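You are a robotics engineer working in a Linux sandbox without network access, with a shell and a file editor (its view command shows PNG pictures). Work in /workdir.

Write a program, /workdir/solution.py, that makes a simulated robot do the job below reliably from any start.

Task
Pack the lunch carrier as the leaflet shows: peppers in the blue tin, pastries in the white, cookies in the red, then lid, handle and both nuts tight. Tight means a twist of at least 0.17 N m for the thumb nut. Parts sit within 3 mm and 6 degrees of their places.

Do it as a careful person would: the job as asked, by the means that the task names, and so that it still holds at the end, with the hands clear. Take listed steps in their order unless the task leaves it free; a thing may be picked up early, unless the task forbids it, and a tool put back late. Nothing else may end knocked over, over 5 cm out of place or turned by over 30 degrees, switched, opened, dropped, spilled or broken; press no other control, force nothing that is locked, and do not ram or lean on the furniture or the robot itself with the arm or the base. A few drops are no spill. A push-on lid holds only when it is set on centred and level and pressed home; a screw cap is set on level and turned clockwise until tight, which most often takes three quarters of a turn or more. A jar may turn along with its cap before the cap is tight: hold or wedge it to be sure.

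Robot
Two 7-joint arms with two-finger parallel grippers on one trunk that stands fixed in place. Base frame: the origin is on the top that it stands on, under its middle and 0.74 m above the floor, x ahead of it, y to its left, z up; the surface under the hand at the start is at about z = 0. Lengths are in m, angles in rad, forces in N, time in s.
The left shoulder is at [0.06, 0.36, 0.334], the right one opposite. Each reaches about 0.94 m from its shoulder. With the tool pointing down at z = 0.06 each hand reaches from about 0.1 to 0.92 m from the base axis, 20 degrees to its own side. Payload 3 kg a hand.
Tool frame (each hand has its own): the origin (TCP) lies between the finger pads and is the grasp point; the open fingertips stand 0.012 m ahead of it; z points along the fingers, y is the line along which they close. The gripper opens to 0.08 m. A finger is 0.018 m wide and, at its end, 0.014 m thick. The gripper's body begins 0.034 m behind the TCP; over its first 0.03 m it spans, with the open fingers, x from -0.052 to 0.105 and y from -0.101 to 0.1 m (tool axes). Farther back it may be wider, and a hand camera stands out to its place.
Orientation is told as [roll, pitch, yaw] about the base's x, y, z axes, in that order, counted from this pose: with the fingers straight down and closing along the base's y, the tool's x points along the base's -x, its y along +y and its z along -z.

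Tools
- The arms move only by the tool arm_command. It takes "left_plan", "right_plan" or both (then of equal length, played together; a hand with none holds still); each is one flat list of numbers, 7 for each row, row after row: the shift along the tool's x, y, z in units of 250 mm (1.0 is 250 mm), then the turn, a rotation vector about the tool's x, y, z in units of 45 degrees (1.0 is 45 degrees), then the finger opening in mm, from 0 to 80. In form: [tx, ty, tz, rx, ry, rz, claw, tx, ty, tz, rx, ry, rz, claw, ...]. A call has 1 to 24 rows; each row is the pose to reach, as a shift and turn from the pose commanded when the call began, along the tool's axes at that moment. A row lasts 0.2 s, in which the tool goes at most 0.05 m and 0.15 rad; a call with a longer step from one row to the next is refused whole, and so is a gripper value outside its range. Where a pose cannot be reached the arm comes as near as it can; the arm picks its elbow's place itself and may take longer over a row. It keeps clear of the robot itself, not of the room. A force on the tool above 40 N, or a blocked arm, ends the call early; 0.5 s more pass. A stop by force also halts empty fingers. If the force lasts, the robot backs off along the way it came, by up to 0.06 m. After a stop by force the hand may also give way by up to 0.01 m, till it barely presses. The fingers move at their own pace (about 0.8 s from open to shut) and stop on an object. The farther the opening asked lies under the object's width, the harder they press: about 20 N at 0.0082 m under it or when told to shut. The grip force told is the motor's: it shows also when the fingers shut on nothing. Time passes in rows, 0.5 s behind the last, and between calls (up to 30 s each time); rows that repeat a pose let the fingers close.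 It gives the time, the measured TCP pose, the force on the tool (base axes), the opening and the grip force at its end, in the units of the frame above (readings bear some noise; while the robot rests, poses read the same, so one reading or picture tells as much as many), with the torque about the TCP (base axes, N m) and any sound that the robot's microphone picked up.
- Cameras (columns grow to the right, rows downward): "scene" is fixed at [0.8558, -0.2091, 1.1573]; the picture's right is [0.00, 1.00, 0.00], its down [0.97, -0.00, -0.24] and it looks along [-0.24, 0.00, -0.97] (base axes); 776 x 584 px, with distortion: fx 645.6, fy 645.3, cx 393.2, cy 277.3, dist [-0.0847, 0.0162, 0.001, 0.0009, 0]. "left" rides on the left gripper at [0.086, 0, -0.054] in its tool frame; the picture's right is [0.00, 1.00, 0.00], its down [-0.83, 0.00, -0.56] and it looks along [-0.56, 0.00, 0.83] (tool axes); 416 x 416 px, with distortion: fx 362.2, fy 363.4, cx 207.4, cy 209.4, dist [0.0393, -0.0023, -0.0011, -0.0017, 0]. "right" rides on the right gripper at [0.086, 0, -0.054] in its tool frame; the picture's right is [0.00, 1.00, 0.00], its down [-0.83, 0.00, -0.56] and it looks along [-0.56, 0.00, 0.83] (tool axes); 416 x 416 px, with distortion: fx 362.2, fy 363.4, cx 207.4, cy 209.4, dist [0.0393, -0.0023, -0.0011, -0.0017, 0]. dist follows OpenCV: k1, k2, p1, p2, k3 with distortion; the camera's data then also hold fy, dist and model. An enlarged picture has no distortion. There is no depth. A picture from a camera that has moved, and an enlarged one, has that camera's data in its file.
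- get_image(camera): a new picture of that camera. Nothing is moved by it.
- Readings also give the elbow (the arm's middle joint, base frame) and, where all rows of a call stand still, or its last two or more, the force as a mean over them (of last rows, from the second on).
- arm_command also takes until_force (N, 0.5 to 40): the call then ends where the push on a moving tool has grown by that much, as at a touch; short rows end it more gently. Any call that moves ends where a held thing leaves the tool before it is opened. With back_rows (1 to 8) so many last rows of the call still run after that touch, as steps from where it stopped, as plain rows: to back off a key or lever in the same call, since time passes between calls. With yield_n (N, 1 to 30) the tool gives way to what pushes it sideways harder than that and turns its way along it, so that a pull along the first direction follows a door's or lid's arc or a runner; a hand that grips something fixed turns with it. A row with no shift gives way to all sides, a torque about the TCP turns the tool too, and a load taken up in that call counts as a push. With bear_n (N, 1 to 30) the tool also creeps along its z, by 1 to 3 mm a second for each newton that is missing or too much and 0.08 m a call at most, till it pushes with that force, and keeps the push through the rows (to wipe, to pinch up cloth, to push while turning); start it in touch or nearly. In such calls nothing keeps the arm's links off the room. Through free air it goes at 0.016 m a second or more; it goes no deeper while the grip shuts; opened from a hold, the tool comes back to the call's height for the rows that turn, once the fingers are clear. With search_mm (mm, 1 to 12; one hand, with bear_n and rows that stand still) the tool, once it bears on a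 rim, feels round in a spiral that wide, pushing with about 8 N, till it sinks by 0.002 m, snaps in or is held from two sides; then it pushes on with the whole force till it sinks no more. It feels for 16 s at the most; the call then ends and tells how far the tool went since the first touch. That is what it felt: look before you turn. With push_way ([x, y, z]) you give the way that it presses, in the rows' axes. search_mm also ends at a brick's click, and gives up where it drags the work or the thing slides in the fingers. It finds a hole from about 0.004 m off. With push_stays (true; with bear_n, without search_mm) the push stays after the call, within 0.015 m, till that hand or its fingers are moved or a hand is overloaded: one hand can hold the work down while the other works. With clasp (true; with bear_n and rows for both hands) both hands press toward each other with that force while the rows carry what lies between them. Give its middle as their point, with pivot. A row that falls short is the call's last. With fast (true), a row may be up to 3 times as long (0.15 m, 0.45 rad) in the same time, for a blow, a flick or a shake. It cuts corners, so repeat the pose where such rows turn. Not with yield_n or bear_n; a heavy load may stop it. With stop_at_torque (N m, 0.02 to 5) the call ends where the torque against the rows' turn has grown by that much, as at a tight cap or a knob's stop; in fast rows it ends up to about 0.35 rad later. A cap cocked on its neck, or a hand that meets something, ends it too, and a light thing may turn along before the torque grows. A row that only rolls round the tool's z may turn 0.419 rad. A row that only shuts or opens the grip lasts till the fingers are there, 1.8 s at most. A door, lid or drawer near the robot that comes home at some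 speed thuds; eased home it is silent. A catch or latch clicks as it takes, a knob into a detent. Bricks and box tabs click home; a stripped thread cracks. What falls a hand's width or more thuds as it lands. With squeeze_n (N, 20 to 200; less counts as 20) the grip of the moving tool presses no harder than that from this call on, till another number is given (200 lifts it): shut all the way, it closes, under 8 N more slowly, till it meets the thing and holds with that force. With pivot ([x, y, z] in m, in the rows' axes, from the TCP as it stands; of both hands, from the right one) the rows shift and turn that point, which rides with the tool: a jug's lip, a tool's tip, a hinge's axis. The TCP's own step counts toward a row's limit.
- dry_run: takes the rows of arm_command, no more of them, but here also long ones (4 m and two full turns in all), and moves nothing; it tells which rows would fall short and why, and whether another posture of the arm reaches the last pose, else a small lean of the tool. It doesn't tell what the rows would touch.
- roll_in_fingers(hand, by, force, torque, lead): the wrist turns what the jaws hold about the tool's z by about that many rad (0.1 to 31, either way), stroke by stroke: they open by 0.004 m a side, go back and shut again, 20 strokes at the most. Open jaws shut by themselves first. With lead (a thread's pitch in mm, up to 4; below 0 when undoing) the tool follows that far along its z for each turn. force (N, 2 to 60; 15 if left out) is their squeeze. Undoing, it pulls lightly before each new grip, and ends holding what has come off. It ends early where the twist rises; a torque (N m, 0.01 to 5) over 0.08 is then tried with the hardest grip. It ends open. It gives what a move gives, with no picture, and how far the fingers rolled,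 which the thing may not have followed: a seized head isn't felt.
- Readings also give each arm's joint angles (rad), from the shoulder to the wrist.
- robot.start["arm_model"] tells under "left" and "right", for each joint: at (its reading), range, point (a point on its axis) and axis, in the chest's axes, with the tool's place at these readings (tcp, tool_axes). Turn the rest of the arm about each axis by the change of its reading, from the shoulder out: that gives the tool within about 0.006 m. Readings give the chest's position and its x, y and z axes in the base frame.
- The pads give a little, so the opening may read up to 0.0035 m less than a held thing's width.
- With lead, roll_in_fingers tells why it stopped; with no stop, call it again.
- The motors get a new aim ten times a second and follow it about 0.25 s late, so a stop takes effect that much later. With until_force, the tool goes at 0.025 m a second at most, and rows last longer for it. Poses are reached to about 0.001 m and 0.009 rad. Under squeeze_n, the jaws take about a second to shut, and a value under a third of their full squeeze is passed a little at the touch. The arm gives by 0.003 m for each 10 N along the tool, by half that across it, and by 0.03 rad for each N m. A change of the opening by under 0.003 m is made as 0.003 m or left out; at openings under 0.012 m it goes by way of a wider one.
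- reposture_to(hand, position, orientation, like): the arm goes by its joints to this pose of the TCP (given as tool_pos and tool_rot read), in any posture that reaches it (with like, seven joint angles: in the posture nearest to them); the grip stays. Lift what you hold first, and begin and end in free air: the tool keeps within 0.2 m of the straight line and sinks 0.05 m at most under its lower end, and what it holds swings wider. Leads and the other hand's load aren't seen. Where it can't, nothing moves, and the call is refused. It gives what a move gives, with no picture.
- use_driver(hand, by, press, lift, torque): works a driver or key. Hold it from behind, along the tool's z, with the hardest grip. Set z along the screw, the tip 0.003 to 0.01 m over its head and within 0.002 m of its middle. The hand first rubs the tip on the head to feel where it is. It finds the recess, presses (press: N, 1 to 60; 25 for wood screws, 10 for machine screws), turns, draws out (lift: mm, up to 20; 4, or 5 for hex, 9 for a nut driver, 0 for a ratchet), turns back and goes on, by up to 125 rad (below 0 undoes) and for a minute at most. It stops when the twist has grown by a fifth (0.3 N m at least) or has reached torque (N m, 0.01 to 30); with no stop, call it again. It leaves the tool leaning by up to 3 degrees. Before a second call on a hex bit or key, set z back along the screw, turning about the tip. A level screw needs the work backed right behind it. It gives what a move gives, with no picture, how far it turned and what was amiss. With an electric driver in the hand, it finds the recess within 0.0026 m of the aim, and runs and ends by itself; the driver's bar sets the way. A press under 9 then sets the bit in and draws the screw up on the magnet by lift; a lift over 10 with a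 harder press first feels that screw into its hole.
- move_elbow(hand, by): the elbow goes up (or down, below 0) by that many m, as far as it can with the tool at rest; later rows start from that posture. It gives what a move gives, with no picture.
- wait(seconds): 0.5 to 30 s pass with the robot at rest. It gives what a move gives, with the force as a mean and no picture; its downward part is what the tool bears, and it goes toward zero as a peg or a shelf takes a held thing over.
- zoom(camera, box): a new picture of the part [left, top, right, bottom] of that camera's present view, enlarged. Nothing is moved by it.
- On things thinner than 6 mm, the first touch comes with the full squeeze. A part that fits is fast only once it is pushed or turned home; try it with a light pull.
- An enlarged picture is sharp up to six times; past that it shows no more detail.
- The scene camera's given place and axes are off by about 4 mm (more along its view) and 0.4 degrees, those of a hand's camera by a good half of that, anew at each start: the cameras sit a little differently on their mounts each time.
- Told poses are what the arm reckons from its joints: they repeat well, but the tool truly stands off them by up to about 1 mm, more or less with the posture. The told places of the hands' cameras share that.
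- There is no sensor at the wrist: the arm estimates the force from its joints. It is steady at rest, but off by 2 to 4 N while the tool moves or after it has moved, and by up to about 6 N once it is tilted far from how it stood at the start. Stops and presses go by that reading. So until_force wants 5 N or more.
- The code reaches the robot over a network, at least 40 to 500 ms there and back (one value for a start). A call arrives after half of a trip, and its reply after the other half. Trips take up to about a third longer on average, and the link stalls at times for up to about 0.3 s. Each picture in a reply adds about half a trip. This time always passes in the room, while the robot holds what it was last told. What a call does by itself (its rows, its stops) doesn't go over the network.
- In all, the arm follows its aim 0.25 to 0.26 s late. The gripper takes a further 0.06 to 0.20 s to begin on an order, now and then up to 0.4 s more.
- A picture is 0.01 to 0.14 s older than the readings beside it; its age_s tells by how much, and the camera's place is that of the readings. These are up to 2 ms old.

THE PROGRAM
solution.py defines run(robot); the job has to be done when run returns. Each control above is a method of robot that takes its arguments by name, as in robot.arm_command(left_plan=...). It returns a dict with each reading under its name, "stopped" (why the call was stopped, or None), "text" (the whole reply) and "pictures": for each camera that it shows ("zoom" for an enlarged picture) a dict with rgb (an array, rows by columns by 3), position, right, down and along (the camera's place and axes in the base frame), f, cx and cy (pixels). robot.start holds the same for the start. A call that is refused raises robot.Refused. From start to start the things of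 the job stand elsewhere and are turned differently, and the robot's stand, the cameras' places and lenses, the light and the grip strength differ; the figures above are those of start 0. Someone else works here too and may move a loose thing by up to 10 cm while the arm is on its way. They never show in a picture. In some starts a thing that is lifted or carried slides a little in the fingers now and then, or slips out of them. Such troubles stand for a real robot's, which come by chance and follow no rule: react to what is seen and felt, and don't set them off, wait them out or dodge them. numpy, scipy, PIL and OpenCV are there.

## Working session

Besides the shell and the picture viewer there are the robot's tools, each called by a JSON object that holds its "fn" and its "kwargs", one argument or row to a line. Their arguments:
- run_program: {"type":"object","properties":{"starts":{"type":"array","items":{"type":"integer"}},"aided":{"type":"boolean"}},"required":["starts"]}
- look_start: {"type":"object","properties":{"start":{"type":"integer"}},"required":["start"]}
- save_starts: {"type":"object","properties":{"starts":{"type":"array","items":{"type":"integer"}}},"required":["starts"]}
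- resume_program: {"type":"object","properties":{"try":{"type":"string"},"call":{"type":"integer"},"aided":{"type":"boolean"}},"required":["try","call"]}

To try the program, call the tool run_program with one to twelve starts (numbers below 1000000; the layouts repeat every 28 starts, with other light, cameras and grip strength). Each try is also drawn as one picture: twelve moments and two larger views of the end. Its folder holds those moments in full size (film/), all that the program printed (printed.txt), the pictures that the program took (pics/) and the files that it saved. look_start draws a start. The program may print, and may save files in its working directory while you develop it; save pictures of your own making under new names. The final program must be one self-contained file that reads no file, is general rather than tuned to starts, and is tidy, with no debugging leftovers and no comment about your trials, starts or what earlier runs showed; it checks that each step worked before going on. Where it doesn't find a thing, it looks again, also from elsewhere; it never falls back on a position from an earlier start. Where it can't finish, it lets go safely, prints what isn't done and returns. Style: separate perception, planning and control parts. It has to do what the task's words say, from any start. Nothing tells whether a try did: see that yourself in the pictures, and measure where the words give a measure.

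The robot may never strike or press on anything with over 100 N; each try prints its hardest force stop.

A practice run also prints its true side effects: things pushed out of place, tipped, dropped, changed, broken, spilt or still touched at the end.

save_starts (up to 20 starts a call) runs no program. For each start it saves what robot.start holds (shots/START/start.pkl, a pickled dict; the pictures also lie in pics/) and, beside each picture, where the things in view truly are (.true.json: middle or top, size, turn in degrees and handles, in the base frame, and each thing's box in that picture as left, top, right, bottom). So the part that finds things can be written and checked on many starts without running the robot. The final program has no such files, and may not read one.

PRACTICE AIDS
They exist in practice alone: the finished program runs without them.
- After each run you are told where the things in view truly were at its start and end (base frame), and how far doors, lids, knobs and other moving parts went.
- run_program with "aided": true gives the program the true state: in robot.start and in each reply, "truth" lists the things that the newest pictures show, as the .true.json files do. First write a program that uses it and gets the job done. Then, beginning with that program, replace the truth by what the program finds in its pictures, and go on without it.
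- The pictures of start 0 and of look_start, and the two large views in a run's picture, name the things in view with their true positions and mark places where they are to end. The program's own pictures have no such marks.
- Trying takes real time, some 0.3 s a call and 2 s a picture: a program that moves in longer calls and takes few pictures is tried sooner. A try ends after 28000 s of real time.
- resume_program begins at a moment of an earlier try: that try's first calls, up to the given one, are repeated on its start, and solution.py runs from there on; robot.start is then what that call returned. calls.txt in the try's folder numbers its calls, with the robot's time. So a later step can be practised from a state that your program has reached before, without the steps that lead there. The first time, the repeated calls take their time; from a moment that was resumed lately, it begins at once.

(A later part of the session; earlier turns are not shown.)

```bash
cd /workdir; cat src/f_job.py; cat dev/wrap.py; cat dev/x7.py
```

```text
# ======================================================================================================
# The job
# ======================================================================================================

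ATTEMPTS = 4
ALLOWED_SHIFT, ALLOWED_TURN = 3 * MM, 6 * DEG
MOST_STROKES = 10


class Packer(Crew):
    """The steps of the leaflet."""

    def fetch(self, place):
        """Take up a part for a place, standing it up first if it has fallen over. Returns the arm that holds it."""
        inspected = set()
        for _ in range(8):
            spare = [body for body in self.table.loose if body.kind == place.kind]
            if not spare:
                raise Mishap(f'no {place.kind} is to be seen')
            lodged = [body for body in spare if self.table.lodges(body)]
            body = min(lodged or spare, key=lambda body: body.pose.tilt + np.linalg.norm(body.centre - self.table.frame.centre))
            if body.pose.tilt > 3 * DEG and body not in inspected and not lodged:
                self.inspect(body)
                inspected.add(body)
            grips = righting_grips(body) if body.fallen else usual_grips(body.kind)
            drop = FOOD_DROP if body.kind in FOODS and not body.fallen else 0.0
            way = self.choose(body, grips, place.poses(self.table), drop)
            if not way:
                self.rearrange(body)
            elif self.pick(body, way):
                return way.arm
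        raise Mishap(f'no {place.kind} could be taken up')

    def rearrange(self, body):
        """Stand a part upright on a free spot; if the hand can't, at least move it there as it lies."""
        spots = free_spots(self.table, body, body.shape.radius + 5 * MM)[:6]
        upright = [Pose(spot, turn(Z, yaw)) for spot in spots for yaw in HEADINGS[::2]]
        way = self.choose(body, righting_grips(body) if body.fallen else cramped_grips(body), upright)
        if not way and body.fallen:
            lying = [at_rest(body.at(Pose(pose.p, pose.R @ body.pose.R)), self.table.mats).pose for pose in upright]
            way = self.choose(body, cramped_grips(body), lying)
        if not way:
            raise Mishap(f'there is no room for the hand at the {body.kind}')
        if self.pick(body, way):
            self.set_down(way.arm, way.target)

    def target(self, arm, place):
        return place.nearest(self.table, arm.transfer.target)

    def over(self, arm, place, height):
        """The tool pose that holds the load over its place, with its base at a height."""
        target = self.target(arm, place)
        return arm.bringing(target.raised(height - target.p[2]))

    def fill(self, place):
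        """Put a piece of food into the topmost tin."""
        arm, tin = self.fetch(place), self.table.top
        self.travel({arm: self.over(arm, place, HOVER), arm.other: self.post(arm.other)})
        side_view = self.watch(arm.other, (tin.centre + arm.tool.p) / 2, 0.12, 1)
        self.gauge(arm, [arm.look(), *side_view], tin)
        goal = release_pose(arm, self.target(arm, place), self.table.carrier)
        if arm.feel(goal.raised(HOVER - goal.p[2]), goal):
            raise Mishap(f'the {place.kind} met something on its way into the {tin.kind}')
        arm.let_go(arm.transfer.grip.slack)
        arm.clear_off()
        self.confirm(place, self.look_in(arm, place.poses(self.table)[0].p, tin))

    def line_up(self, arm, place):
        """Hold the load over its place, and measure how it stands to the part that it must meet."""
        self.travel({arm: self.over(arm, place, HOVER), arm.other: self.post(arm.other)})
        if place.kind == 'nut':
            views = [arm.look(), *self.watch(arm.other, arm.carried.pose.p - Z * 20 * MM, 50 * MM, 2)]
        else:
            views = self.watch(arm.other, self.table.frame.pose.p + Z * 0.155, 0.105, 2)
        self.gauge(arm, views, place.base(self.table))

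    def stack(self, place):
        """Slip a tin, the handle or a nut over the rods, or set the lid on its tin."""
        arm = self.fetch(place)
        seat = place.height(self.table)
        inside = max(place.entry(self.table) - 10 * MM, seat + 2 * MM)
        for _ in range(ATTEMPTS):
            self.line_up(arm, place)
            blocked = arm.feel(self.over(arm, place, HOVER - 4 * MM), self.over(arm, place, inside),
                               force=PUSH if place.kind == 'nut' else TOUCH)
            if not blocked and self.check_load(arm) < 4 * DEG:
                break
            arm.clear_off()
        else:
            raise Mishap(f'the {place.kind} does not go on')
        arm.feel(arm.aim.raised(seat - 4 * MM - arm.carried.pose.p[2]), force=PUSH)
        if arm.carried.pose.p[2] > seat + 4 * MM:
            raise Mishap(f'the {place.kind} sticks on its way down')
        arm.let_go(arm.transfer.grip.wide)
        arm.clear_off()
        self.confirm(place, self.watch(arm.other, place.poses(self.table)[0].p + Z * 0.01, 0.11, 2))

    def reach_nut(self, nut):
        """Bring open fingers down round a nut on its rod. Returns the arm, and its pose in the middle of a stroke."""
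        seats = [Pose((*nut.pose.p[:2], SEATS['nut'] * MM), turn(Z, self.table.frame.pose.yaw + yaw)) for yaw in (0, np.pi)]
        way = self.choose(nut, usual_grips('nut'), seats)
        if not way:
            raise Mishap('there is no room for the hand at a nut')
        arm = way.arm
        arm.claw = way.grip.wide
        self.travel({arm: way.release.raised(40 * MM), arm.other: self.post(arm.other)})
        views = [arm.look(), *self.watch(arm.other, nut.centre, 50 * MM, 1)]
        fit_well([nut], views, [belief((2.5, 2.5, 3), 0.01)], 4 * MM, self.table.carrier)
        if nut.quality < PRESENT:
            raise Mishap('a nut is not where it was seen')
        middle = way.release.shifted((nut.pose.p - views[0].slip - way.target.p) * (1, 1, 0))
        if arm.feel(middle.raised(25 * MM), middle):
            raise Mishap('the fingers met something on their way down to a nut')
        return arm, middle

    def tighten(self, arm, middle):
        """Turn a nut that is near the handle until the fingers slip on it and it bears the twist that is asked for."""
        for _ in range(MOST_STROKES):
            if arm.stroke(middle) and arm.twist(middle) > TIGHT:
                arm.stroke(middle)
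                return
        raise Mishap('a nut does not get tight')

    def screw(self, nut, tight):
        """Run a nut down its thread until it nearly touches the handle, and tighten it if asked to."""
        arm, middle = self.reach_nut(nut)
        while nut.pose.p[2] > (SEATS['nut'] + 0.8) * MM:
            arm.stroke(middle)
            nut.pose = nut.pose.raised(-STROKE / (2 * np.pi) * PITCH * MM)
        if tight:
            self.tighten(arm, middle)
        arm.let_go(OFF_NUT)
        arm.clear_off()

    def fasten(self):
        """Tighten both nuts. The handle rocks on the lid's knob, so both are run down before either is tightened."""
        first, second = self.table.carrier[-2:]
        for nut, tight in ((second, False), (first, True), (second, True)):
            for attempt in range(ATTEMPTS):
                try:
                    if attempt:
                        self.free_hands()
                        self.survey()
                    self.screw(nut, tight)
                    break
                except (Mishap, self.robot.Refused) as trouble:
                    print(f'While turning a nut: {trouble}.')

    def confirm(self, place, views):
        """Check in some pictures that a part sits in its place, and note it as packed."""
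        base = place.base(self.table)
        part, seen = Body(place.kind, place.poses(self.table)[0]), base.at(base.pose)
        scenery = [body for body in self.table.carrier if body is not base]
        fit_well([part, seen], views, [LOOSE, STANDING], 3.5 * MM, scenery)
        if seen.quality < PRESENT:
            raise Mishap('the carrier is not where it was seen')
        self.table.follow(base, seen.pose)
        shift, angle = place.error(self.table, part)
        if part.quality * paint_match(part, views, scenery) < PRESENT or shift > ALLOWED_SHIFT or angle > ALLOWED_TURN:
            raise Mishap(f'the {place.kind} does not sit in its place')
        self.table.carrier.append(part.at(part.pose.levelled(place.height(self.table))))

    def recover(self, place):
        """Free the hands and take stock after a mishap. Returns whether the place has been filled after all."""
        self.free_hands()
        self.survey()
        self.table.loose = [body for body in self.table.loose if not self.table.lodges(body)]
        if sum(body.kind == place.kind for body in self.table.loose + self.table.carrier) < PARTS[place.kind]:
            spot = place.poses(self.table)[0]
            views = self.look_round(spot.p + Z * 0.02, 0.3)
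            try:
                self.confirm(place, views)
                return True
            except Mishap:
                self.table.loose += filter(None, [find_lodged(views, place.kind, spot, self.table.carrier)])
        return False

    def pack(self, place):
        """Fill a place, trying again after mishaps. Returns whether it worked."""
        for attempt in range(ATTEMPTS):
            try:
                if not (attempt and self.recover(place)):
                    (self.fill if place.kind in FOODS else self.stack)(place)
                return True
            except (Mishap, self.robot.Refused) as trouble:
                print(f'While packing a {place.kind}: {trouble}.')
        return False

    def retire(self):
        """Let go of everything and take both hands away from the table."""
        self.free_hands()
        self.travel({arm: arm.parking for arm in self.arms})


def run(robot):
    packer, places = Packer(robot), leaflet_order()
    try:
        packer.survey()
        while places and packer.pack(places[0]):
            places.pop(0)
        if not places:
            packer.fasten()
        packer.retire()
    except (Mishap, robot.Refused) as trouble:
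        print(f'Giving up: {trouble}.')
    print('Not packed: ' + ', '.join(place.kind for place in places) if places else 'The carrier is packed.')


# ---------------------------------------------------------------- development wrapper
import base64, pickle, time, sys, traceback
np.set_printoptions(precision=2, suppress=True, linewidth=200)
CALLS, CLOCK, SHOT, LAST = [0], [0.0], [0], []
def fmt(b): return f"{b.kind} p={np.round(b.pose.p*1000,2)} yaw={b.pose.yaw/DEG:.1f} tilt={b.pose.tilt/DEG:.1f} q={b.quality:.2f}"
LOG, TRUTH, JOINTS = open('log.txt', 'w'), open('truth.txt', 'w'), open('joints.txt', 'w')
def log(*a): print(f'[{CALLS[0]:4d} {CLOCK[0]:6.1f}]', *a, file=LOG, flush=True)
def say(*a): log(*a); print(f'[{CALLS[0]} {CLOCK[0]:.0f}]', *a)
def draw(view, bodies, scenery=(), k=2):
    im = cv2.resize(np.ascontiguousarray(view.rgb[:, :, ::-1]), None, fx=k, fy=k, interpolation=cv2.INTER_CUBIC)
    for b in bodies:
        P, N = contours(view, b, blinds_of([o for o in (*bodies, *scenery) if o is not b]))
        for u in (view.project(P) if len(P) else ()):
            cv2.circle(im, tuple(np.round(((u + 0.5) * k - 0.5) * 16).astype(int)), 14, (0, 255, 0), -1, cv2.LINE_AA, 4)
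    return im
class Spy:
    def __init__(self, robot, start): self._r, self.start, self.Refused = robot, start, robot.Refused
    def __getattr__(self, name):
        def call(**kw):
            r = getattr(self._r, name)(**kw)
            CALLS[0] += 1; CLOCK[0] = r.get('time_s', CLOCK[0])
            if name in ('get_image', 'zoom') and r.get('truth'):
                print(CALLS[0], kw.get('camera'), repr([(t['name'], t.get('centre'), t.get('yaw'), t.get('tilt'), t.get('foot_top_z'), {k: v for k, v in t.items() if k not in ('name', 'centre', 'yaw', 'tilt', 'foot_top_z', 'size', 'box')}) for t in r['truth']]), file=TRUTH, flush=True)
            if 'left_joint angles' in r: print(CALLS[0], r['left_joint angles'], r['right_joint angles'], file=JOINTS, flush=True)
            if name == 'dry_run':
                if 'fall short' in r['text']: log('   dry', list(kw), r['text'][:160].replace('\n', ' '))
            elif name not in ('get_image', 'zoom'):
                sides = LAST[:] = [s for s in ('left', 'right') if f'{s}_plan' in kw or kw.get('hand') == s] or LAST
                extra = [l for l in r['text'].splitlines() if not l.startswith(('left_', 'right_', 'chest', 'time')) and 'joints allow' not in l]
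                log('   ', name[:3], {k: len(v) // 7 if 'plan' in k else v for k, v in kw.items()},
                    *[f"{s[0]} {np.array(r[s + '_tool_pos']) * 1000} h{r[s + '_tool_rot'][2] / DEG:.1f} F{np.array(r[s + '_ft_force'])} Tz{r[s + '_ft_torque'][2]} w{r[s + '_gripper_width'] * 1000:.1f}/{r[s + '_gripper_force']}" for s in sides],
                    (r['stopped'] or '')[-110:], ' '.join(extra)[:200] if not r['stopped'] or len(extra) > 1 else '')
            return r
        return call
def plain(b): return (b.kind, b.pose.p.tolist(), b.pose.R.tolist())
def unplain(t): return Body(t[0], Pose(t[1], t[2]))
def plainview(v):
    return dict(png=cv2.imencode('.png', np.ascontiguousarray(v.rgb))[1], told=(v.told.p, v.told.R), mount=(v.mount.p, v.mount.R), focal=v.focal, middle=v.middle, lens=v.lens,
                blinds=[((FINGER + HAND).index(s), p.p, p.R, m) for s, p, m in v.blinds])
def shown(caller, before, bodies, views, scenery, extra='', **dump):
    SHOT[0] += 1
    log(f' fit{SHOT[0]:03d}', caller, '|', ' | '.join(f'{fmt(b)} d={(b.centre - a.centre) / MM} r={turn_vector(b.pose.R @ a.pose.R.T) / DEG}' for a, b in zip(before, bodies)),
        'slips', [np.round(v.slip / MM, 1).tolist() for v in views], extra)
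    cv2.imwrite(f'fit{SHOT[0]:03d}_{caller}.jpg', np.hstack([cv2.resize(draw(v, bodies, scenery), (832, 832)) for v in views]), [cv2.IMWRITE_JPEG_QUALITY, 88])
    pickle.dump(dict(dump, bodies=[plain(b) for b in before], after=[plain(b) for b in bodies], views=[plainview(v) for v in views], scenery=[plain(b) for b in scenery]), open(f'fit{SHOT[0]:03d}_{caller}.pkl', 'wb'))
_fit_well, _refit = fit_well, refit
def fit_well(bodies, views, beliefs, reach=4 * MM, scenery=(), calibrate=False):
    before, t = [b.at(b.pose) for b in bodies], time.process_time()
    _fit_well(bodies, views, beliefs, reach, scenery, calibrate)
    extra = f'paint {paint_match(bodies[0], views, scenery):.2f} cpu {time.process_time() - t:.1f}' + (f' mount {views[0].mount.p / MM} {turn_vector(views[0].mount.R) / DEG}' if calibrate else '')
    shown(sys._getframe(1).f_code.co_name, before, bodies, views, scenery, extra, beliefs=beliefs, reach=reach)
def refit(body, views, mats, scenery=(), reach=6 * MM):
    out = _refit(body, views, mats, scenery, reach)
    if sys._getframe(1).f_code.co_name == 'pick': shown('pick', [body], [out], views, scenery, mats=mats and [plain(b) for b in mats])
    return out
def traced(cls, name, describe=lambda *a: ''):
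    inner = getattr(cls, name)
    def outer(self, *a, **k):
        log(name, *[x.kind if hasattr(x, 'kind') else x.side if hasattr(x, 'side') else '' for x in a])
        t = time.process_time()
        try: out = inner(self, *a, **k)
        except Mishap as m:
            if not getattr(m, 'told', 0): log('MISHAP in', name, m); m.told = 1
            raise
        text = describe(self, out, *a)
        if text: log(name, '->', text, f'cpu {time.process_time() - t:.1f}')
        return out
    setattr(cls, name, outer)
def way_text(self, w, *a):
    if not w: return 'none'
    return f'{w.arm.side} pick {w.pick.p / MM} h{heading_of(w.pick) / DEG:.0f} lean {angle_between(w.pick.R[:, 2], -Z) / DEG:.0f} release {w.release.p / MM} h{heading_of(w.release) / DEG:.0f} lean {angle_between(w.release.R[:, 2], -Z) / DEG:.0f} gripcost {w.grip.cost}'
traced(Crew, 'choose', way_text)
traced(Crew, 'survey', lambda self, out: '\n' + '\n'.join(fmt(b) for b in self.table.bodies()))
traced(Crew, 'inspect', lambda self, out, body: fmt(body))
traced(Crew, 'pick', lambda self, out, *a: str(out))
traced(Crew, 'set_down')
traced(Crew, 'gauge', lambda self, out, arm, *a: f'load in tool {arm.load.pose.p / MM} nominal {arm.transfer.grip.pose.inverse().p / MM} rot {turn_vector(arm.load.pose.R @ arm.transfer.grip.pose.R) / DEG}')
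traced(Packer, 'confirm', lambda self, out, place, *a: f'rel {place.base(self.table).pose.inverse()(self.table.carrier[-1].pose.p) / MM} want {place.spot} error {place.error(self.table, self.table.carrier[-1])[0] / MM:.1f} mm {place.error(self.table, self.table.carrier[-1])[1] / DEG:.1f} deg')
for _n in ('fetch', 'rearrange', 'fill', 'stack', 'tighten', 'screw', 'fasten', 'recover', 'retire'):
    if hasattr(Packer, _n): traced(Packer, _n)
_play = play
def play(routes, **options):
    plans = {arm: arm.plan(route[:ROWS_PER_CALL]) for arm, route in routes.items()}
    ends = {arm: ([p for p in route[:ROWS_PER_CALL] if isinstance(p, Pose)] or [None])[-1] for arm, route in routes.items()}
    stopped = _play(routes, **options)
    for arm, end in ends.items():
        if end and not stopped and not arm.is_at(end, 4 * MM, 2 * DEG):
            log('STALL', arm.side, 'want', end.p / MM, f'h{heading_of(end) / DEG:.0f}', 'gap', arm.tool.gap(end)[0] / MM, arm.tool.gap(end)[1] / DEG, arm.joints, arm.other.joints,
                arm.robot.dry_run(**{f'{arm.side}_plan': np.ravel(arm.plan(straight(arm.aim, end)[:24])).tolist()})['text'][:400])
    return stopped
traced(Arm, 'twist', lambda self, out, *a: f'{out:.2f}')
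def checkpoint(self):
    st = self.left.robot.start
    state = dict(calls=CALLS[0], shot=SHOT[0], table={k: [plain(b) for b in getattr(self.table, k)] for k in ('fixtures', 'loose', 'carrier')},
                 arms={a.side: (a.mount.p.tolist(), a.mount.R.tolist(), float(a.claw)) for a in self.arms},
                 start={'chest position': list(st['chest position']), 'arm_model': st['arm_model'],
                        'lens': {s: {k: st['pictures'][s][k] for k in ('f', 'cx', 'cy')} for s in ('left', 'right')}})
    open(f'state{len(self.table.carrier):02d}.txt', 'w').write(repr(state))
_pack = Packer.pack
def pack(self, place):
    n = len(self.table.carrier)
    if not any(a.load for a in self.arms): checkpoint(self)
    log('=====', n, place.kind, place.spot)
    if n >= STOP_AT: raise SystemExit
    done = _pack(self, place)
    log('packed' if done else 'FAILED', place.kind)
    return done
Packer.pack = pack
_run = run
def run(robot):
    global leaflet_order
    start = dict(robot.start)
    if STATE:
        if 'left_joint angles' not in start: start = dict(robot.wait(seconds=0.5)); STATE['calls'] += 1
        CALLS[0], SHOT[0] = STATE['calls'], STATE['shot']
        start.update({k: v for k, v in STATE['start'].items() if k != 'lens'})
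        start['pictures'] = {s: dict(v, rgb=np.zeros((416, 416, 3))) for s, v in STATE['start']['lens'].items()}
        _survey, _order = Crew.survey, leaflet_order
        def first_survey(self):
            Crew.survey = _survey
            for k, v in STATE['table'].items(): setattr(self.table, k, [unplain(t) for t in v])
            for a in self.arms:
                p, R, a.claw = STATE['arms'][a.side]; a.mount = Pose(p, R)
        Crew.survey = first_survey
        leaflet_order = lambda: _order()[len(STATE['table']['carrier']) - 1:]
    try: _run(Spy(robot, start))
    except SystemExit: say('stopped as asked')
    except Exception: log(traceback.format_exc()); print(traceback.format_exc()[-300:])
    say('end')
_fasten = Packer.fasten
def fasten(self):
    checkpoint(self)
    _fasten(self)
    log('EXPERIMENT')
    try:
        arm, middle = self.reach_nut(self.table.carrier[-1])
        arm.regrip(middle)
        for k in range(12): arm.run([arm.aim.spun(TWIST_STEP)])
        arm.let_go(OFF_NUT)
        arm.regrip(middle)
        r = arm.robot.roll_in_fingers(hand=arm.side, by=1.2, force=60, torque=0.2, lead=1.0)
        log('ROLL', r['text'].replace('\n', ' | ')[-700:], r['stopped'])
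        arm.read(r); arm.aim, arm.claw = arm.tool, arm.opening
        arm.clear_off()
    except Exception: log(traceback.format_exc())
Packer.fasten = fasten
```

```bash
cd /workdir; cat src/b_fit.py
```

```text
# ======================================================================================================
# Perception: pictures, and the fitting of known shapes to their edges
# ======================================================================================================

class View:
    """One picture with its camera. `blinds` are placed solids that may hide what is looked for."""

    def __init__(self, picture, mount=None, blinds=()):
        self.rgb = np.asarray(picture['rgb'])
        axes = np.c_[picture['right'], picture['down'], picture['along']]
        self.told = Pose(picture['position'], Rotation.from_matrix(axes).as_matrix())
        self.mount = mount or Pose()
        self.focal = np.array([picture['f'], picture.get('fy', picture['f'])], float)
        self.middle = np.array([picture['cx'], picture['cy']], float)
        self.lens = np.array(picture.get('dist', np.zeros(5)), float)
        self.size = np.array(self.rgb.shape[1::-1])
        self.blinds = list(blinds)
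        self.slip = np.zeros(3)
        red, green, blue = cv2.split(cv2.GaussianBlur(self.rgb.astype(np.float32), (0, 0), 0.8))
        self.tones = cv2.merge([(red + green + blue) / 3, 1.6 * (red - green), 1.6 * ((red + green) / 2 - blue)])

    @property
    def camera(self):
        return (self.told @ self.mount).shifted(self.slip)

    def project(self, points):
        local = self.camera.inverse()(np.atleast_2d(points))
        x, y = np.clip(local[:, :2] / np.maximum(local[:, 2:], 1e-3), -2, 2).T
        k1, k2, p1, p2, _ = self.lens
        r2 = x * x + y * y
        grow = 1 + k1 * r2 + k2 * r2 * r2
        bent = np.c_[x * grow + 2 * p1 * x * y + p2 * (r2 + 2 * x * x),
                     y * grow + p1 * (r2 + 2 * y * y) + 2 * p2 * x * y]
        return bent * self.focal + self.middle

    def rays(self, pixels):
        matrix = np.array([[self.focal[0], 0, self.middle[0]], [0, self.focal[1], self.middle[1]], [0, 0, 1]])
        flat = cv2.undistortPoints(np.array(pixels, float).reshape(-1, 1, 2), matrix, self.lens)[:, 0]
        return unit(np.c_[flat, np.ones(len(flat))] @ self.camera.R.T)

    def on_plane(self, pixels, z):
        rays, eye = self.rays(pixels), self.camera.p
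        return eye + rays * (z - eye[2]) / np.minimum(rays[:, 2:], -1e-3)

    def scale(self, point):
        """Pixels per metre at a point."""
        return self.focal[0] / max((point - self.camera.p) @ self.camera.R[:, 2], 0.02)

    @cached_property
    def free_area(self):
        """A mask of the picture without its border and its blinds."""
        mask = np.pad(np.ones(self.size[::-1] - 6, np.uint8), 3)
        for solid, pose, _ in self.blinds:
            if self.camera.inverse()(pose(solid.points))[:, 2].min() > 0.01:
                hull = cv2.convexHull(self.project(pose(solid.points)).astype(np.int32))
                cv2.fillConvexPoly(mask, hull, 0)
        return cv2.erode(mask, np.ones((9, 9)))

    def inside(self, pixels, border=3):
        return ((pixels > border) & (pixels < self.size - 1 - border)).all(1)

    def sees(self, points, blinds=()):
        """Which points lie in the picture and are not hidden."""
        points = np.atleast_2d(points)
        seen, eye = self.inside(self.project(points)), self.camera.p
        for solid, pose, margin in itertools.chain(self.blinds, blinds):
            back = pose.inverse()
            seen &= ~solid.hides(back(points), back(eye), margin)
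        return seen


def sample(image, pixels):
    pixels = np.asarray(pixels, np.float32)
    return cv2.remap(image, pixels[..., 0], pixels[..., 1], cv2.INTER_LINEAR, borderMode=cv2.BORDER_REPLICATE)


def blinds_of(bodies, margin=0.7 * MM):
    return [(solid, body.pose, margin) for body in bodies for solid in body.shape.solids]


def outline(view, points):
    """Evenly spaced points on the outline of a convex piece, with the outline's direction."""
    pixels = view.project(points)
    order = cv2.convexHull(pixels.astype(np.float32), returnPoints=False)[:, 0]
    order = np.append(order, order[0])
    run = np.r_[0, np.cumsum(np.linalg.norm(np.diff(pixels[order], axis=0), axis=1))]
    count = int(np.clip(run[-1] / 4, 12, 110))
    stations = (np.arange(count) + 0.5) * run[-1] / count
    leg = np.clip(np.searchsorted(run, stations) - 1, 0, len(order) - 2)
    share = ((stations - run[leg]) / np.maximum(run[leg + 1] - run[leg], 1e-9))[:, None]
    start, end = points[order[leg]], points[order[leg + 1]]
    return start + share * (end - start), unit(end - start)


def contours(view, body, blinds=()):
    """The visible contour points of a body and their normals in the picture."""
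    solids = body.shape.solids
    curves = [outline(view, body.pose(solid.points)) for solid in solids if solid.drawn]
    curves += [(body.pose(points), tangents @ body.pose.R.T) for points, tangents in body.shape.edges]
    points, tangents = (np.vstack(part) for part in zip(*curves))
    lifted = points + unit(view.camera.p - points) * 2.5 * MM
    seen = view.sees(lifted, [(solid, body.pose, -0.35 * MM) for solid in solids] + list(blinds))
    points, tangents = points[seen], tangents[seen]
    run = unit(view.project(points + tangents * 1e-4) - view.project(points))
    return points, np.c_[run[:, 1], -run[:, 0]]


def edge_peaks(view, pixels, normals, reach):
    """Along each normal, the offsets and strengths (0 to 1) of the clearest edges within reach."""
    step = max(1.0, reach / 16)
    offsets = np.arange(-reach - 2 * step, reach + 2.01 * step, step)
    along = np.c_[-normals[:, 1], normals[:, 0]][:, None]
    spots = pixels[:, None] + offsets[None, :, None] * normals[:, None]
    profile = sum(sample(view.tones, spots + side * 1.5 * along) for side in (-1, 0, 1)) / 3
    slope = np.linalg.norm(profile[:, 2:] - profile[:, :-2], axis=2) / (profile[:, 1:-1, 0] + 50)
    before, here, after = slope[:, :-2], slope[:, 1:-1], slope[:, 2:]
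    strength = np.where((here >= before) & (here > after), here ** 2 / (here ** 2 + 0.11 ** 2), 0)
    fine = 0.5 * (before - after) / np.minimum(before - 2 * here + after, -1e-9)
    best = np.argsort(-strength * np.exp(-0.5 * (offsets[2:-2] / reach) ** 2), axis=1)[:, :4]
    rows = np.arange(len(pixels))[:, None]
    return offsets[2:-2][best] + step * np.clip(fine[rows, best], -1, 1), strength[rows, best]


def belief(shifts, turns, axes=np.eye(3)):
    """How firmly a pose is known, from its spreads in millimetres and degrees along and about some axes."""
    spreads = np.broadcast_to(shifts, 3) * MM, np.broadcast_to(turns, 3) * DEG
    return block_diag(*(axes @ np.diag(spread ** -2.0) @ axes.T for spread in spreads))


LOOSE = belief(5, 10)
RESTING = belief((20, 20, 0.02), (0.01, 0.01, 20))  # flat on its support, anywhere
STANDING = belief((2.5, 2.5, 0.02), (0.01, 0.01, 1.5))  # flat on its support, about where it was last seen
MOUNTED, FIXED = belief(2, 0.3), belief(1e-4, 1e-5)
PRESENT, CERTAIN = 0.38, 0.5  # the least quality of a fit that counts: for an expected pose, and for any pose
EDGE_NOISE = 2.0  # pixels; neighbouring samples share their errors, so this is set high


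def fit(bodies, views, beliefs, reach=4 * MM, scenery=(), calibrate=False, nudge=()):
    """Move the bodies until their contours lie on the pictures' edges. Returns the merit of the outcome.

    `beliefs` tells for each body how firmly its present pose is known. Each view may slip off its told place a little;
    with `calibrate`, the mount of the camera that took them is fitted too. `nudge` offsets the start of the search.
    Each body's quality is set to the share of its contour that found an edge.
    """
    starts = [Pose(body.centre, body.pose.R) for body in bodies]
    first_view, first_mount = 6 * len(bodies), 6 * len(bodies) + 3 * len(views)
    slip = (0.4 if calibrate else 1.2) * MM
    prior = block_diag(*beliefs, np.eye(3 * len(views)) / slip ** 2, MOUNTED if calibrate else FIXED)

    def offsets():
        moves = [np.r_[body.centre - start.p, turn_vector(body.pose.R @ start.R.T)] for body, start in zip(bodies, starts)]
        mount = np.r_[views[0].mount.p, turn_vector(views[0].mount.R)] * calibrate
        return np.concatenate(moves + [view.slip for view in views] + [mount])

    def move(change):
        for b, body in enumerate(bodies):
            rotation = turn(change[6 * b + 3:6 * b + 6]) @ body.pose.R
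            body.pose = Pose(body.centre + change[6 * b:6 * b + 3] - rotation @ body.shape.centre, rotation)
        for v, view in enumerate(views):
            view.slip = view.slip + change[first_view + 3 * v:first_view + 3 * v + 3]
            if calibrate:
                view.mount = view.mount @ Pose(change[first_mount:first_mount + 3], turn(change[first_mount + 3:]))

    move(np.r_[nudge, np.zeros(len(prior) - len(nudge))] - offsets() * (np.arange(len(prior)) >= first_view))
    for narrowing in (1.0, 0.5, 0.25, 0.1):
        marks = []
        for (b, body), (v, view) in itertools.product(enumerate(bodies), enumerate(views)):
            others = blinds_of([other for other in (*bodies, *scenery) if other is not body])
            points, normals = contours(view, body, others)
            if len(points) > 5:
                span = max(3.0, reach * narrowing * view.scale(body.centre))
                pixels = view.project(points)
                peaks, strengths = edge_peaks(view, pixels, normals, span)
                targets = (pixels * normals).sum(1)[:, None] + peaks
                marks.append((b, v, body.pose.inverse()(points), normals, targets, strengths, span))
        for tightening in (0.6, 0.45, 0.33):
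            normal_matrix, pull, support = prior.copy(), -prior @ offsets(), np.zeros((len(bodies), 2))
            for b, v, local, normals, targets, strengths, span in marks:
                body, view = bodies[b], views[v]
                points, camera = body.pose(local), view.camera
                misses = targets - (view.project(points) * normals).sum(1)[:, None]
                likely = strengths * np.exp(-0.5 * (misses / (span * tightening)) ** 2)
                miss = (likely * misses).sum(1) / (likely.sum(1) + 1e-9)
                weight = likely.sum(1) / (likely.sum(1) + 0.25) / max(EDGE_NOISE, span * tightening) ** 2
                seen = camera.inverse()(points)
                slope = np.c_[normals, -(normals * seen[:, :2]).sum(1) / seen[:, 2]] * view.focal[0] / seen[:, 2:]
                world = slope @ camera.R.T
                jacobian = np.c_[world, np.cross(points - body.centre, world), -world, -slope, -np.cross(seen, slope)]
                if body.shape.round:
                    jacobian[:, 3:6] -= np.outer(jacobian[:, 3:6] @ body.pose.R[:, 2], body.pose.R[:, 2])
                slots = np.r_[6 * b + np.arange(6), first_view + 3 * v + np.arange(3), first_mount + np.arange(6)]
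                normal_matrix[np.ix_(slots, slots)] += jacobian.T @ (jacobian * weight[:, None])
                pull[slots] += jacobian.T @ (weight * miss)
                tolerance = max(1.2, 0.4 * MM * view.scale(body.centre))
                support[b] += (strengths * np.exp(-0.5 * (misses / tolerance) ** 2)).max(1).sum(), len(points)
            move(np.linalg.solve(normal_matrix, pull))
    for body, (found, sought) in zip(bodies, support):
        body.quality = found / max(sought, 25)
    return sum(body.quality for body in bodies) - 0.003 * offsets() @ prior @ offsets()


def fit_well(bodies, views, beliefs, reach=4 * MM, scenery=(), calibrate=False):
    """Fit from several starts and keep the best outcome, since a contour may lock on to a neighbouring edge."""
    poses, nudges = [body.pose for body in bodies], [()]
    for b, (body, firmness) in enumerate(zip(bodies, beliefs)):
        for block, step in ((np.s_[:3], 4 * MM), (np.s_[3:], 5 * DEG))[:1 if body.shape.round else 2]:
            values, axes = np.linalg.eigh(firmness[block, block])
            nudges += [np.r_[np.zeros(6 * b + (block.start or 0)), side * step * axis]
                       for value, axis in zip(values, axes.T) if value ** -0.5 > 0.39 * step for side in SIDES]

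    def merit(nudge):
        for body, pose in zip(bodies, poses):
            body.pose = pose
        return fit(bodies, views, beliefs, reach, scenery, calibrate, nudge)

    merit(max(nudges, key=merit))
```

```bash
cd /workdir; cat src/c_find.py; cat dev/mock.py; cat dev/lg.sh
```

```text
# ======================================================================================================
# Perception: finding the parts on the table
# ======================================================================================================

PAINTS = {  # ranges of hue, in degrees, and of saturation
    'blue': (195, 265, 0.2, 1), 'red': (-20, 17, 0.4, 1), 'green': (50, 110, 0.35, 1), 'baked': (17, 52, 0.48, 1),
    'brass': (26, 65, 0.33, 1), 'wood': (5, 40, 0.3, 1), 'paper': (-30, 70, 0, 0.33),
    'pale': (-90, 270, 0, 0.33), 'steel': (-90, 270, 0, 0.38),
}
PAINT_SHARE = {'green': 0.45}  # from above, little of a pepper's skin shows round its filling
CELL = 2 * MM
REACH_LOW, REACH_HIGH = np.array([0.1, -0.85]), np.array([0.85, 0.65])  # the part of the table that is searched
OVERHEAD = View({'rgb': np.zeros((700, 700, 3), np.uint8), 'position': 5 * Z, 'right': Y, 'down': X, 'along': -Z,
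                 'f': 5000, 'cx': 350, 'cy': 350})


def has_paint(colours, paint):
    low, high, dull, vivid = PAINTS[paint]
    hue, saturation, _ = cv2.split(cv2.cvtColor(colours.astype(np.float32) / 255, cv2.COLOR_RGB2HSV))
    return ((hue - low) % 360 <= high - low) & (dull <= saturation) & (saturation <= vivid)


def paint_match(body, views, scenery=()):
    """From 0 to 1, whether the body's main piece shows in its colour, and some of each smaller one does too."""
    blinds = blinds_of([body], -0.35 * MM) + blinds_of([other for other in scenery if other is not body])
    match = 1.0
    for number, solid in enumerate(body.shape.solids):
        if not solid.paint:
            continue
        points, hits = body.pose(solid.skin[::len(solid.skin) // 90 + 1]), []
        for view in views:
            if number:
                seen = points[view.sees(points)]
            else:
                inset = points + 0.07 * (body.pose(solid.middle) - points)
                seen = inset[view.sees(inset + unit(view.camera.p - inset) * (0.1 * solid.radius + MM), blinds)]
            if len(seen):
                hits += list(has_paint(sample(view.rgb, view.project(seen)[None]), solid.paint)[0])
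        share = np.mean(hits) if hits else 0.5
        match *= 0.65 + 0.35 * min(1, share / 0.08) if number else min(1, share / PAINT_SHARE.get(solid.paint, 0.7))
    return match


def edge_support(body, views, reach=3 * MM):
    """The share of the body's contour that has an edge near it."""
    strengths = [np.zeros(1)]
    for view in views:
        points, normals = contours(view, body)
        if len(points):
            span = max(2.0, reach * view.scale(body.centre))
            offsets, peaks = edge_peaks(view, view.project(points), normals, span)
            strengths.append((peaks * np.exp(-0.5 * (offsets / span) ** 2)).max(1))
    return np.concatenate(strengths).mean()


class Chart:
    """What some views show in level planes, on one grid."""

    def __init__(self, views):
        self.views = views
        seen = np.vstack([view.on_plane(view.size * [(0, 0), (0, 1), (1, 0), (1, 1)], 0)[:, :2] for view in views])
        low, high = np.maximum(seen.min(0), REACH_LOW), np.minimum(seen.max(0), REACH_HIGH)
        self.grid = np.stack(np.mgrid[low[0]:high[0]:CELL, low[1]:high[1]:CELL], -1)
        self.layers = {}

    def layer(self, z):
        """Each cell's edge, as its strength and twice the angle of its normal, and its colour in each view."""
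        z = round(z / (4 * MM)) * 4 * MM
        if z not in self.layers:
            points = np.c_[self.grid.reshape(-1, 2), np.full(self.grid[..., 0].size, z)]
            edges, count, colours = 0j, 0.0, []
            for view in self.views:
                pixels = view.project(points).reshape(self.grid.shape)
                tones, free = sample(view.tones, pixels), sample(view.free_area, pixels) > 0
                slope = (cv2.Sobel(tones, -1, 0, 1) + 1j * cv2.Sobel(tones, -1, 1, 0)) / 4 / (tones[..., :1] + 50)
                square = (slope ** 2).sum(2)
                edges, count = edges + free * square / (np.abs(square) + 0.11 ** 2), count + free
                colours.append((sample(view.rgb, pixels), free))
            self.layers[z] = (edges / np.maximum(count, 1.3)).astype(np.complex64), colours
        return self.layers[z]

    def response(self, body):
        """How well the outline of a body that stands at the origin matches, for each shift of it."""
        points, normals = contours(OVERHEAD, body)
        height = np.median(points[:, 2])
        level = np.abs(points[:, 2] - height) < 18 * MM
        phases = (normals[level, 1] + 1j * normals[level, 0]) ** 2
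        weights = 1 / np.maximum((np.abs(phases[:, None] - phases) < 0.8).mean(1), 0.15)  # rare directions tell most
        cells = np.round(points[level, :2] / CELL).astype(int)
        half = np.abs(cells).max()
        kernel = np.zeros((2 * half + 1,) * 2, np.complex64)
        np.add.at(kernel, tuple((cells + half).T), phases * weights / weights.sum())
        edges = self.layer(height)[0]
        return sum(cv2.filter2D(part(edges), -1, part(kernel), borderType=cv2.BORDER_CONSTANT) for part in (np.real, np.imag))

    def painted(self, body):
        """The cells round which the body's main colour shows."""
        solid = body.shape.solids[0]
        colours = self.layer(np.median(contours(OVERHEAD, body)[0][:, 2]))[1]
        shown = np.any([has_paint(colour, solid.paint) & free for colour, free in colours], axis=0)
        return cv2.blur(shown.astype(np.float32), (int(1.5 * min(solid.radius, 0.06) / CELL),) * 2) > 0.12

    def spots(self, sketches, count):
        """The places where so many things may be that match a sketch, each with the sketches' order of merit."""
        responses = np.array([self.response(sketch) for sketch in sketches])
        best = responses.max(0)
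        peaks = np.argwhere((best == cv2.dilate(best, np.ones((15, 15)))) & (best > 0.1) & self.painted(sketches[0]))
        peaks = sorted(map(tuple, peaks), key=lambda peak: -best[peak])
        return [(np.r_[self.grid[peak], 0], np.argsort(-responses[(slice(None), *peak)]))
                for peak in peaks[:40 if len(sketches) > 1 else 3 * count + 2]
                if best[peak] > 0.5 * best[peaks[:count][-1]]]


def rest_height(body, mats):
    """How far the body must rise to rest on the table and the mats."""
    points = np.vstack([body.skin, body.pose(circle(body.shape.foot, 0))])
    ground = np.zeros(len(points))
    for mat in mats:
        ground[mat.distance(np.c_[points[:, :2], np.full(len(points), MAT_TOP / 2 * MM)]) < 0] = MAT_TOP * MM
    return (ground - points[:, 2]).max()


def at_rest(body, mats):
    """The body as it would lie at its place: upright things stand flat, or tip over a mat's edge."""
    def dropped(rotation):
        trial = body.at(Pose(body.centre - rotation @ body.shape.centre, rotation))
        return trial.at(trial.pose.raised(rest_height(trial, mats)))

    if body.fallen:
        level = unit(np.cross(Z, body.pose.R[:, 2]))
        return dropped(turn(level, FALLEN_TILT.get(body.kind, np.pi / 2) - body.pose.tilt) @ body.pose.R)
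    rested = dropped(shortest_turn(body.pose.R[:, 2], Z) @ body.pose.R)
    for mat in mats:
        local = mat.pose.inverse()(body.centre)
        beyond = np.abs(local[:2]) - mat.shape.solids[0].points.max(0)[:2]
        if 0 < beyond.max() < body.shape.radius:
            edge = np.cross(Z, mat.pose.R[:, beyond.argmax()] * np.sign(local[beyond.argmax()]))
            leaning = [dropped(turn(edge, angle) @ rested.pose.R) for angle in np.arange(0, 40, 1.5) * DEG]
            rested = min(leaning, key=lambda trial: trial.centre[2])
    return rested


def refit(body, views, mats, scenery=(), reach=6 * MM):
    """The body, fitted to the views as a thing that lies on the table or, with `mats` None, as high and as tilted
    as it is. Its quality covers edges and colours."""
    for span in (reach, 2.5 * MM):
        body = body.at(body.pose) if mats is None else at_rest(body, mats)
        sway = 0.02 if body.pose.tilt < 0.5 * DEG else min(8, 3 * MM / body.shape.radius / DEG)
        fit([body], views, [belief((20, 20, 0.05 + sway / 6), (sway, sway, 20))], span, scenery)
    body.quality *= paint_match(body, views, scenery)
    return body


def attitudes(kind):
    """The ways in which a part may lie on the table."""
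    def spun(first, last, step, tipped=np.eye(3)):
        return [turn(Z, yaw * DEG) @ tipped for yaw in np.arange(first, last, step)]

    if kind in FIXTURES:
        return spun(-14, 15, 2)
    if kind == 'pepper':
        return spun(0, 1, 1) + spun(0, 360, 30, turn(Y, FALLEN_TILT[kind]))
    if kind == 'nut':
        return spun(0, 1, 1) + spun(0, 180, 20, turn(Y, FALLEN_TILT[kind]))
    if kind == 'handle':
        return spun(0, 180, 5) + spun(0, 360, 5, turn(X, FALLEN_TILT[kind]))
    return spun(0, 1, 1) if SHAPES[kind].round else spun(0, 180, 7.5)


def seeing(views, body):
    return [view for view in views if view.sees(body.skin[::25]).mean() > (0.1 if body.kind in FIXTURES else 0.5)]


def candidates(chart, kind, count, mats):
    """Fitted guesses of where things of a kind lie."""
    sketches = [Body(kind, Pose(-rotation @ SHAPES[kind].centre, rotation)) for rotation in attitudes(kind)]
    raised = MAT_TOP / 2 * MM if mats else 0
    sketches = [sketch.at(sketch.pose.raised(rest_height(sketch, []) + raised)) for sketch in sketches]
    oblong = kind in (*FIXTURES, 'handle')
    shortlist = []
    for shift, order in chart.spots(sketches if oblong else sketches[:1], count):
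        guesses = [sketches[k].at(sketches[k].pose.shifted(shift)) for k in (order[:2] if oblong else range(len(sketches)))]
        views = seeing(chart.views, guesses[0])
        if views and paint_match(guesses[0], views) > 0.25:
            for guess in guesses:
                guess.quality = edge_support(guess, views) * paint_match(guess, views)
            shortlist.append((sorted(guesses, key=lambda guess: -guess.quality)[:3], views))
    shortlist.sort(key=lambda entry: -entry[0][0].quality)
    return [max((refit(guess, views, mats) for guess in guesses), key=lambda body: body.quality)
            for guesses, views in shortlist[:count + 3]]


def overlap(a, b):
    return min(a.distance(b.centre)[0], b.distance(a.centre)[0]) < 0 or np.linalg.norm(a.centre - b.centre) < 20 * MM


def find(views, wanted, mats=(), known=()):
    """Bodies for the wanted kinds, each given with its count. Where guesses compete, the better one wins."""
    chart, found = Chart(views), []
    guesses = [(body, count) for kind, count in wanted.items() if count for body in candidates(chart, kind, count, mats)]
    for body, count in sorted(guesses, key=lambda guess: -guess[0].quality):
        free = not any(overlap(body, other) for other in (*known, *found))
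        if free and body.quality > PRESENT and sum(other.kind == body.kind for other in found) < count:
            found.append(body)
    return found


def find_again(views, part):
    """A part of the carrier, wherever the carrier has been moved to; None if it is not seen."""
    sketches = [part.at(Pose(Z * part.pose.p[2], rotation)) for rotation in attitudes(part.kind)]
    guesses = []
    for shift, _ in Chart(views).spots(sketches[:1], 1):
        placed = [sketch.at(sketch.pose.shifted(shift)) for sketch in sketches]
        showing = seeing(views, placed[0])
        if showing:
            guess = max(placed, key=lambda body: edge_support(body, showing))
            for reach in (6 * MM, 2.5 * MM):
                fit([guess], showing, [RESTING], reach)
            guess.quality *= paint_match(guess, showing)
            guesses.append(guess)
    return max((guess for guess in guesses if guess.quality > PRESENT), key=lambda guess: guess.quality, default=None)


def find_lodged(views, kind, place, carrier):
    """A part that has come to rest on the carrier, in or near a place, at any slant; None if there is none."""
    shape, chance = SHAPES[kind], np.random.default_rng(0)
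    guesses = [Body(kind, place)]
    for spread in np.repeat((0.1, 0.3, 1.0), (60, 200, 600 if shape.radius < 0.04 else 0)):
        rotation = turn(chance.normal(size=3) * spread * (1.0 if shape.radius < 0.04 else 0.5)) @ place.R
        shift = chance.normal(size=3) * spread * (0.025, 0.025, 0.015)
        guesses.append(Body(kind, Pose(place(shape.centre) + (*shift[:2], abs(shift[2])) - rotation @ shape.centre, rotation)))
    packed = [body for body in carrier if body.kind == kind]
    scored = [(edge_support(guess, views) * paint_match(guess, views, carrier), guess) for guess in guesses
              if not any(overlap(guess, body) for body in packed)]
    shortlist = guesses[:1] + [guess for _, guess in sorted(scored, key=lambda entry: -entry[0])[:8]]
    for guess in shortlist:
        for reach in (6 * MM, 2.5 * MM):
            fit([guess], views, [LOOSE], reach, carrier)
        guess.quality *= paint_match(guess, views, carrier)
    found = [guess for guess in shortlist if guess.quality > CERTAIN and guess.centre[2] > place(shape.centre)[2] - 5 * MM
             and not any(overlap(guess, body) for body in packed)]
    return max(found, key=lambda guess: guess.quality, default=None)


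class Table:
    """What is known of the things on the table. The carrier is its frame, followed by what has been packed."""

    def __init__(self):
        self.fixtures, self.loose, self.carrier = [], [], []

    @property
    def mats(self):
        return [body for body in self.fixtures if 'mat' in body.kind]

    @property
    def frame(self):
        return self.carrier[0]

    @property
    def top(self):
        """The topmost tin of the carrier, or its bare frame."""
        return [body for body in self.carrier if body is self.frame or body.kind in TIN_HEIGHT][-1]

    def bodies(self, but=None):
        return [body for body in self.fixtures + self.loose + self.carrier if body is not but]

    def lodges(self, body):
        """Whether a loose part rests on the carrier and not on the table."""
        return np.linalg.norm((body.centre - self.frame.centre)[:2]) < TIN_OUTSIDE * MM or body.centre[2] > 70 * MM

    def follow(self, part, pose):
        """Slide and turn the carrier on the table, so that one of its parts comes to the pose."""
        rotation = turn(Z, wrap(pose.yaw - part.pose.yaw, np.pi))
        change = Pose((pose.p - rotation @ part.pose.p) * (1, 1, 0), rotation)
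        for body in self.carrier:
            body.pose = change @ body.pose

    def locate_carrier(self, views):
        """Find the carrier, and the mats and the leaflet if they aren't known yet. Returns whether it was found."""
        self.fixtures += find(views, {kind: int(all(body.kind != kind for body in self.fixtures)) for kind in FIXTURES})
        found = find_again(views, self.top if self.carrier else Body('frame', Pose()))
        if found and self.carrier:
            self.follow(self.top, found.pose)
        elif found:
            self.carrier = [found.at(found.pose.levelled(0))]
        return bool(found)

    def locate_parts(self, views):
        """Find the parts that lie on the table. Returns whether all parts are accounted for."""
        lodged = [body for body in self.loose if self.lodges(body)]
        wanted = {kind: count - sum(body.kind == kind for body in self.carrier + lodged) for kind, count in PARTS.items()}
        self.loose = lodged + find(views, wanted, self.mats, self.carrier + lodged)
        return len(self.loose) - len(lodged) == sum(wanted.values())
"""kinematic mock: python3 dev/mock.py start"""
import sys, pickle, os, json, glob
os.makedirs(f'/tmp/mock/{sys.argv[1]}', exist_ok=True); os.chdir(f'/tmp/mock/{sys.argv[1]}')
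src = ''.join(open(f).read() for f in sorted(glob.glob('/workdir/src/[a-z]_*.py')))
exec(compile(src, 'all', 'exec'))
s = sys.argv[1]
cache = f'/workdir/v/det{s}.pkl'
if not os.path.exists(cache):
    def loadview(f):
        d = json.load(open(f[:-4] + '.json')); d['rgb'] = cv2.imread(f)[:, :, ::-1].copy(); v = View(d)
        v.blinds = [(a, p, 1.5*MM) for a, p in hand_pieces(v.told @ CAMERA.inverse(), 0.08)[:4]]; return v
    V = [loadview(f) for f in sorted(glob.glob(f'/workdir/runs/013_start{s}/pics/*.png')) if '000_' not in f][:6]
    T = Table(); print(T.locate_carrier(V), T.locate_parts(V))
    pickle.dump({k: [(b.kind, b.pose.p, b.pose.R) for b in getattr(T, k)] for k in ('fixtures', 'loose', 'carrier')}, open(cache, 'wb'))
DET = pickle.load(open(cache, 'rb'))
def fit(bodies, views, *a, **k):
    for b in bodies: b.quality = 0.9
def fit_well(bodies, *a, **k): fit(bodies, None)
def paint_match(*a): return 1.0
def _lc(self, views):
    if not self.carrier:
        for k, v in DET.items(): setattr(self, k, [Body(t[0], Pose(t[1], t[2])) for t in v])
    return True
Table.locate_carrier = _lc; Table.locate_parts = lambda self, v: True
Crew.inspect = lambda *a: None
for _n in ('stroke', 'twist'): setattr(Arm, _n, lambda self, m, f=getattr(Arm, _n): (f(self, m), 1)[1])
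STOP_AT, STATE = 99, None
exec(compile(open('/workdir/dev/wrap.py').read().replace("cv2.imwrite(", "0 and (").replace("pickle.dump(", "0 and ("), 'wrap', 'exec'))
class Robot:
    class Refused(Exception): pass
    def __init__(self):
        self.start = pickle.load(open(f'/workdir/shots/{s}/start.pkl', 'rb'))
        self.t = 0; self.pose = {k: Pose(self.start[f'{k}_tool_pos'], DOWN) for k in ('left', 'right')}; self.w = dict(left=0.08, right=0.08)
        self.q = {k: self.start[f'{k}_joint angles'][6] for k in self.w}
    def reply(self):
        r = dict(self.start, time_s=self.t, stopped=None, text='')
        for k in self.w:
            r[f'{k}_tool_pos'] = self.pose[k].p; r[f'{k}_tool_rot'] = Rotation.from_matrix(self.pose[k].R @ DOWN).as_euler('xyz'); r[f'{k}_gripper_width'] = max(self.w[k], 0.004); r[f'{k}_gripper_force'] = 20 * (self.w[k] == 0)
            r[f'{k}_joint angles'] = [0] * 6 + [self.q[k]]
        return r
    def arm_command(self, **kw):
        for k in self.w:
            if f'{k}_plan' in kw:
                rows = np.array(kw[f'{k}_plan']).reshape(-1, 7); assert len(rows) <= 24
                base = self.pose[k]; sg = 1 if k == 'left' else -1
                for row in rows:
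                    new = base @ Pose(row[:3] * 0.25, turn(row[3:6], 45 * DEG)); d, a = self.pose[k].gap(new)
                    assert d <= 0.05 and a <= 0.15 or d < 0.002 and a < 0.419, (d, a)
                    self.pose[k] = new; self.w[k] = row[6] * MM
                    self.q[k] += wrap(sg * (heading_of(new) - bearing(new.p - (0.06, sg * 0.36, 0))) - self.q[k])
                    if not -209 * DEG < self.q[k] < 119 * DEG: print('WRIST', k, self.q[k] / DEG)
                self.t += (0.5 + 0.2 * len(rows)) / (('left_plan' in kw) + ('right_plan' in kw))
                if kw.get('until_force'): self.t += base.gap(new)[0] / 0.025
        d = np.linalg.norm(self.pose['left'].p - self.pose['right'].p)
        if d < 0.22: print('CLOSE', d)
        return self.reply()
    def dry_run(self, **kw): return dict(text='ok')
    def get_image(self, camera): return dict(self.reply(), pictures=self.start['pictures'])
    def zoom(self, camera, box): return dict(self.reply(), pictures={'zoom': self.start['pictures'][camera]})
    def wait(self, seconds): return self.reply()
t0 = time.process_time(); run(Robot()); print('cpu', time.process_time() - t0)
#!/bin/bash
# lg.sh run first last [width]
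awk -v a=$2 -v b=$3 '{ if (match($0,/^\[ *[0-9]+/)) { n=substr($0,2,RLENGTH-1)+0; if (n>=a && n<=b) print } }' /workdir/runs/$1/log.txt | grep -vE "\] (choose [a-z]|fetch|stack [a-z]|fill [a-z]|pick [a-z]|gauge (left|right)|confirm [a-z])" | sed "s/left_plan/L/; s/right_plan/R/; s/stop_at_torque/T/; s/until_force/U/; s/squeeze_n/sq/; s/'//g; s/  */ /g; s/the commanded pose.*//" | cut -c1-${4:-200}
```

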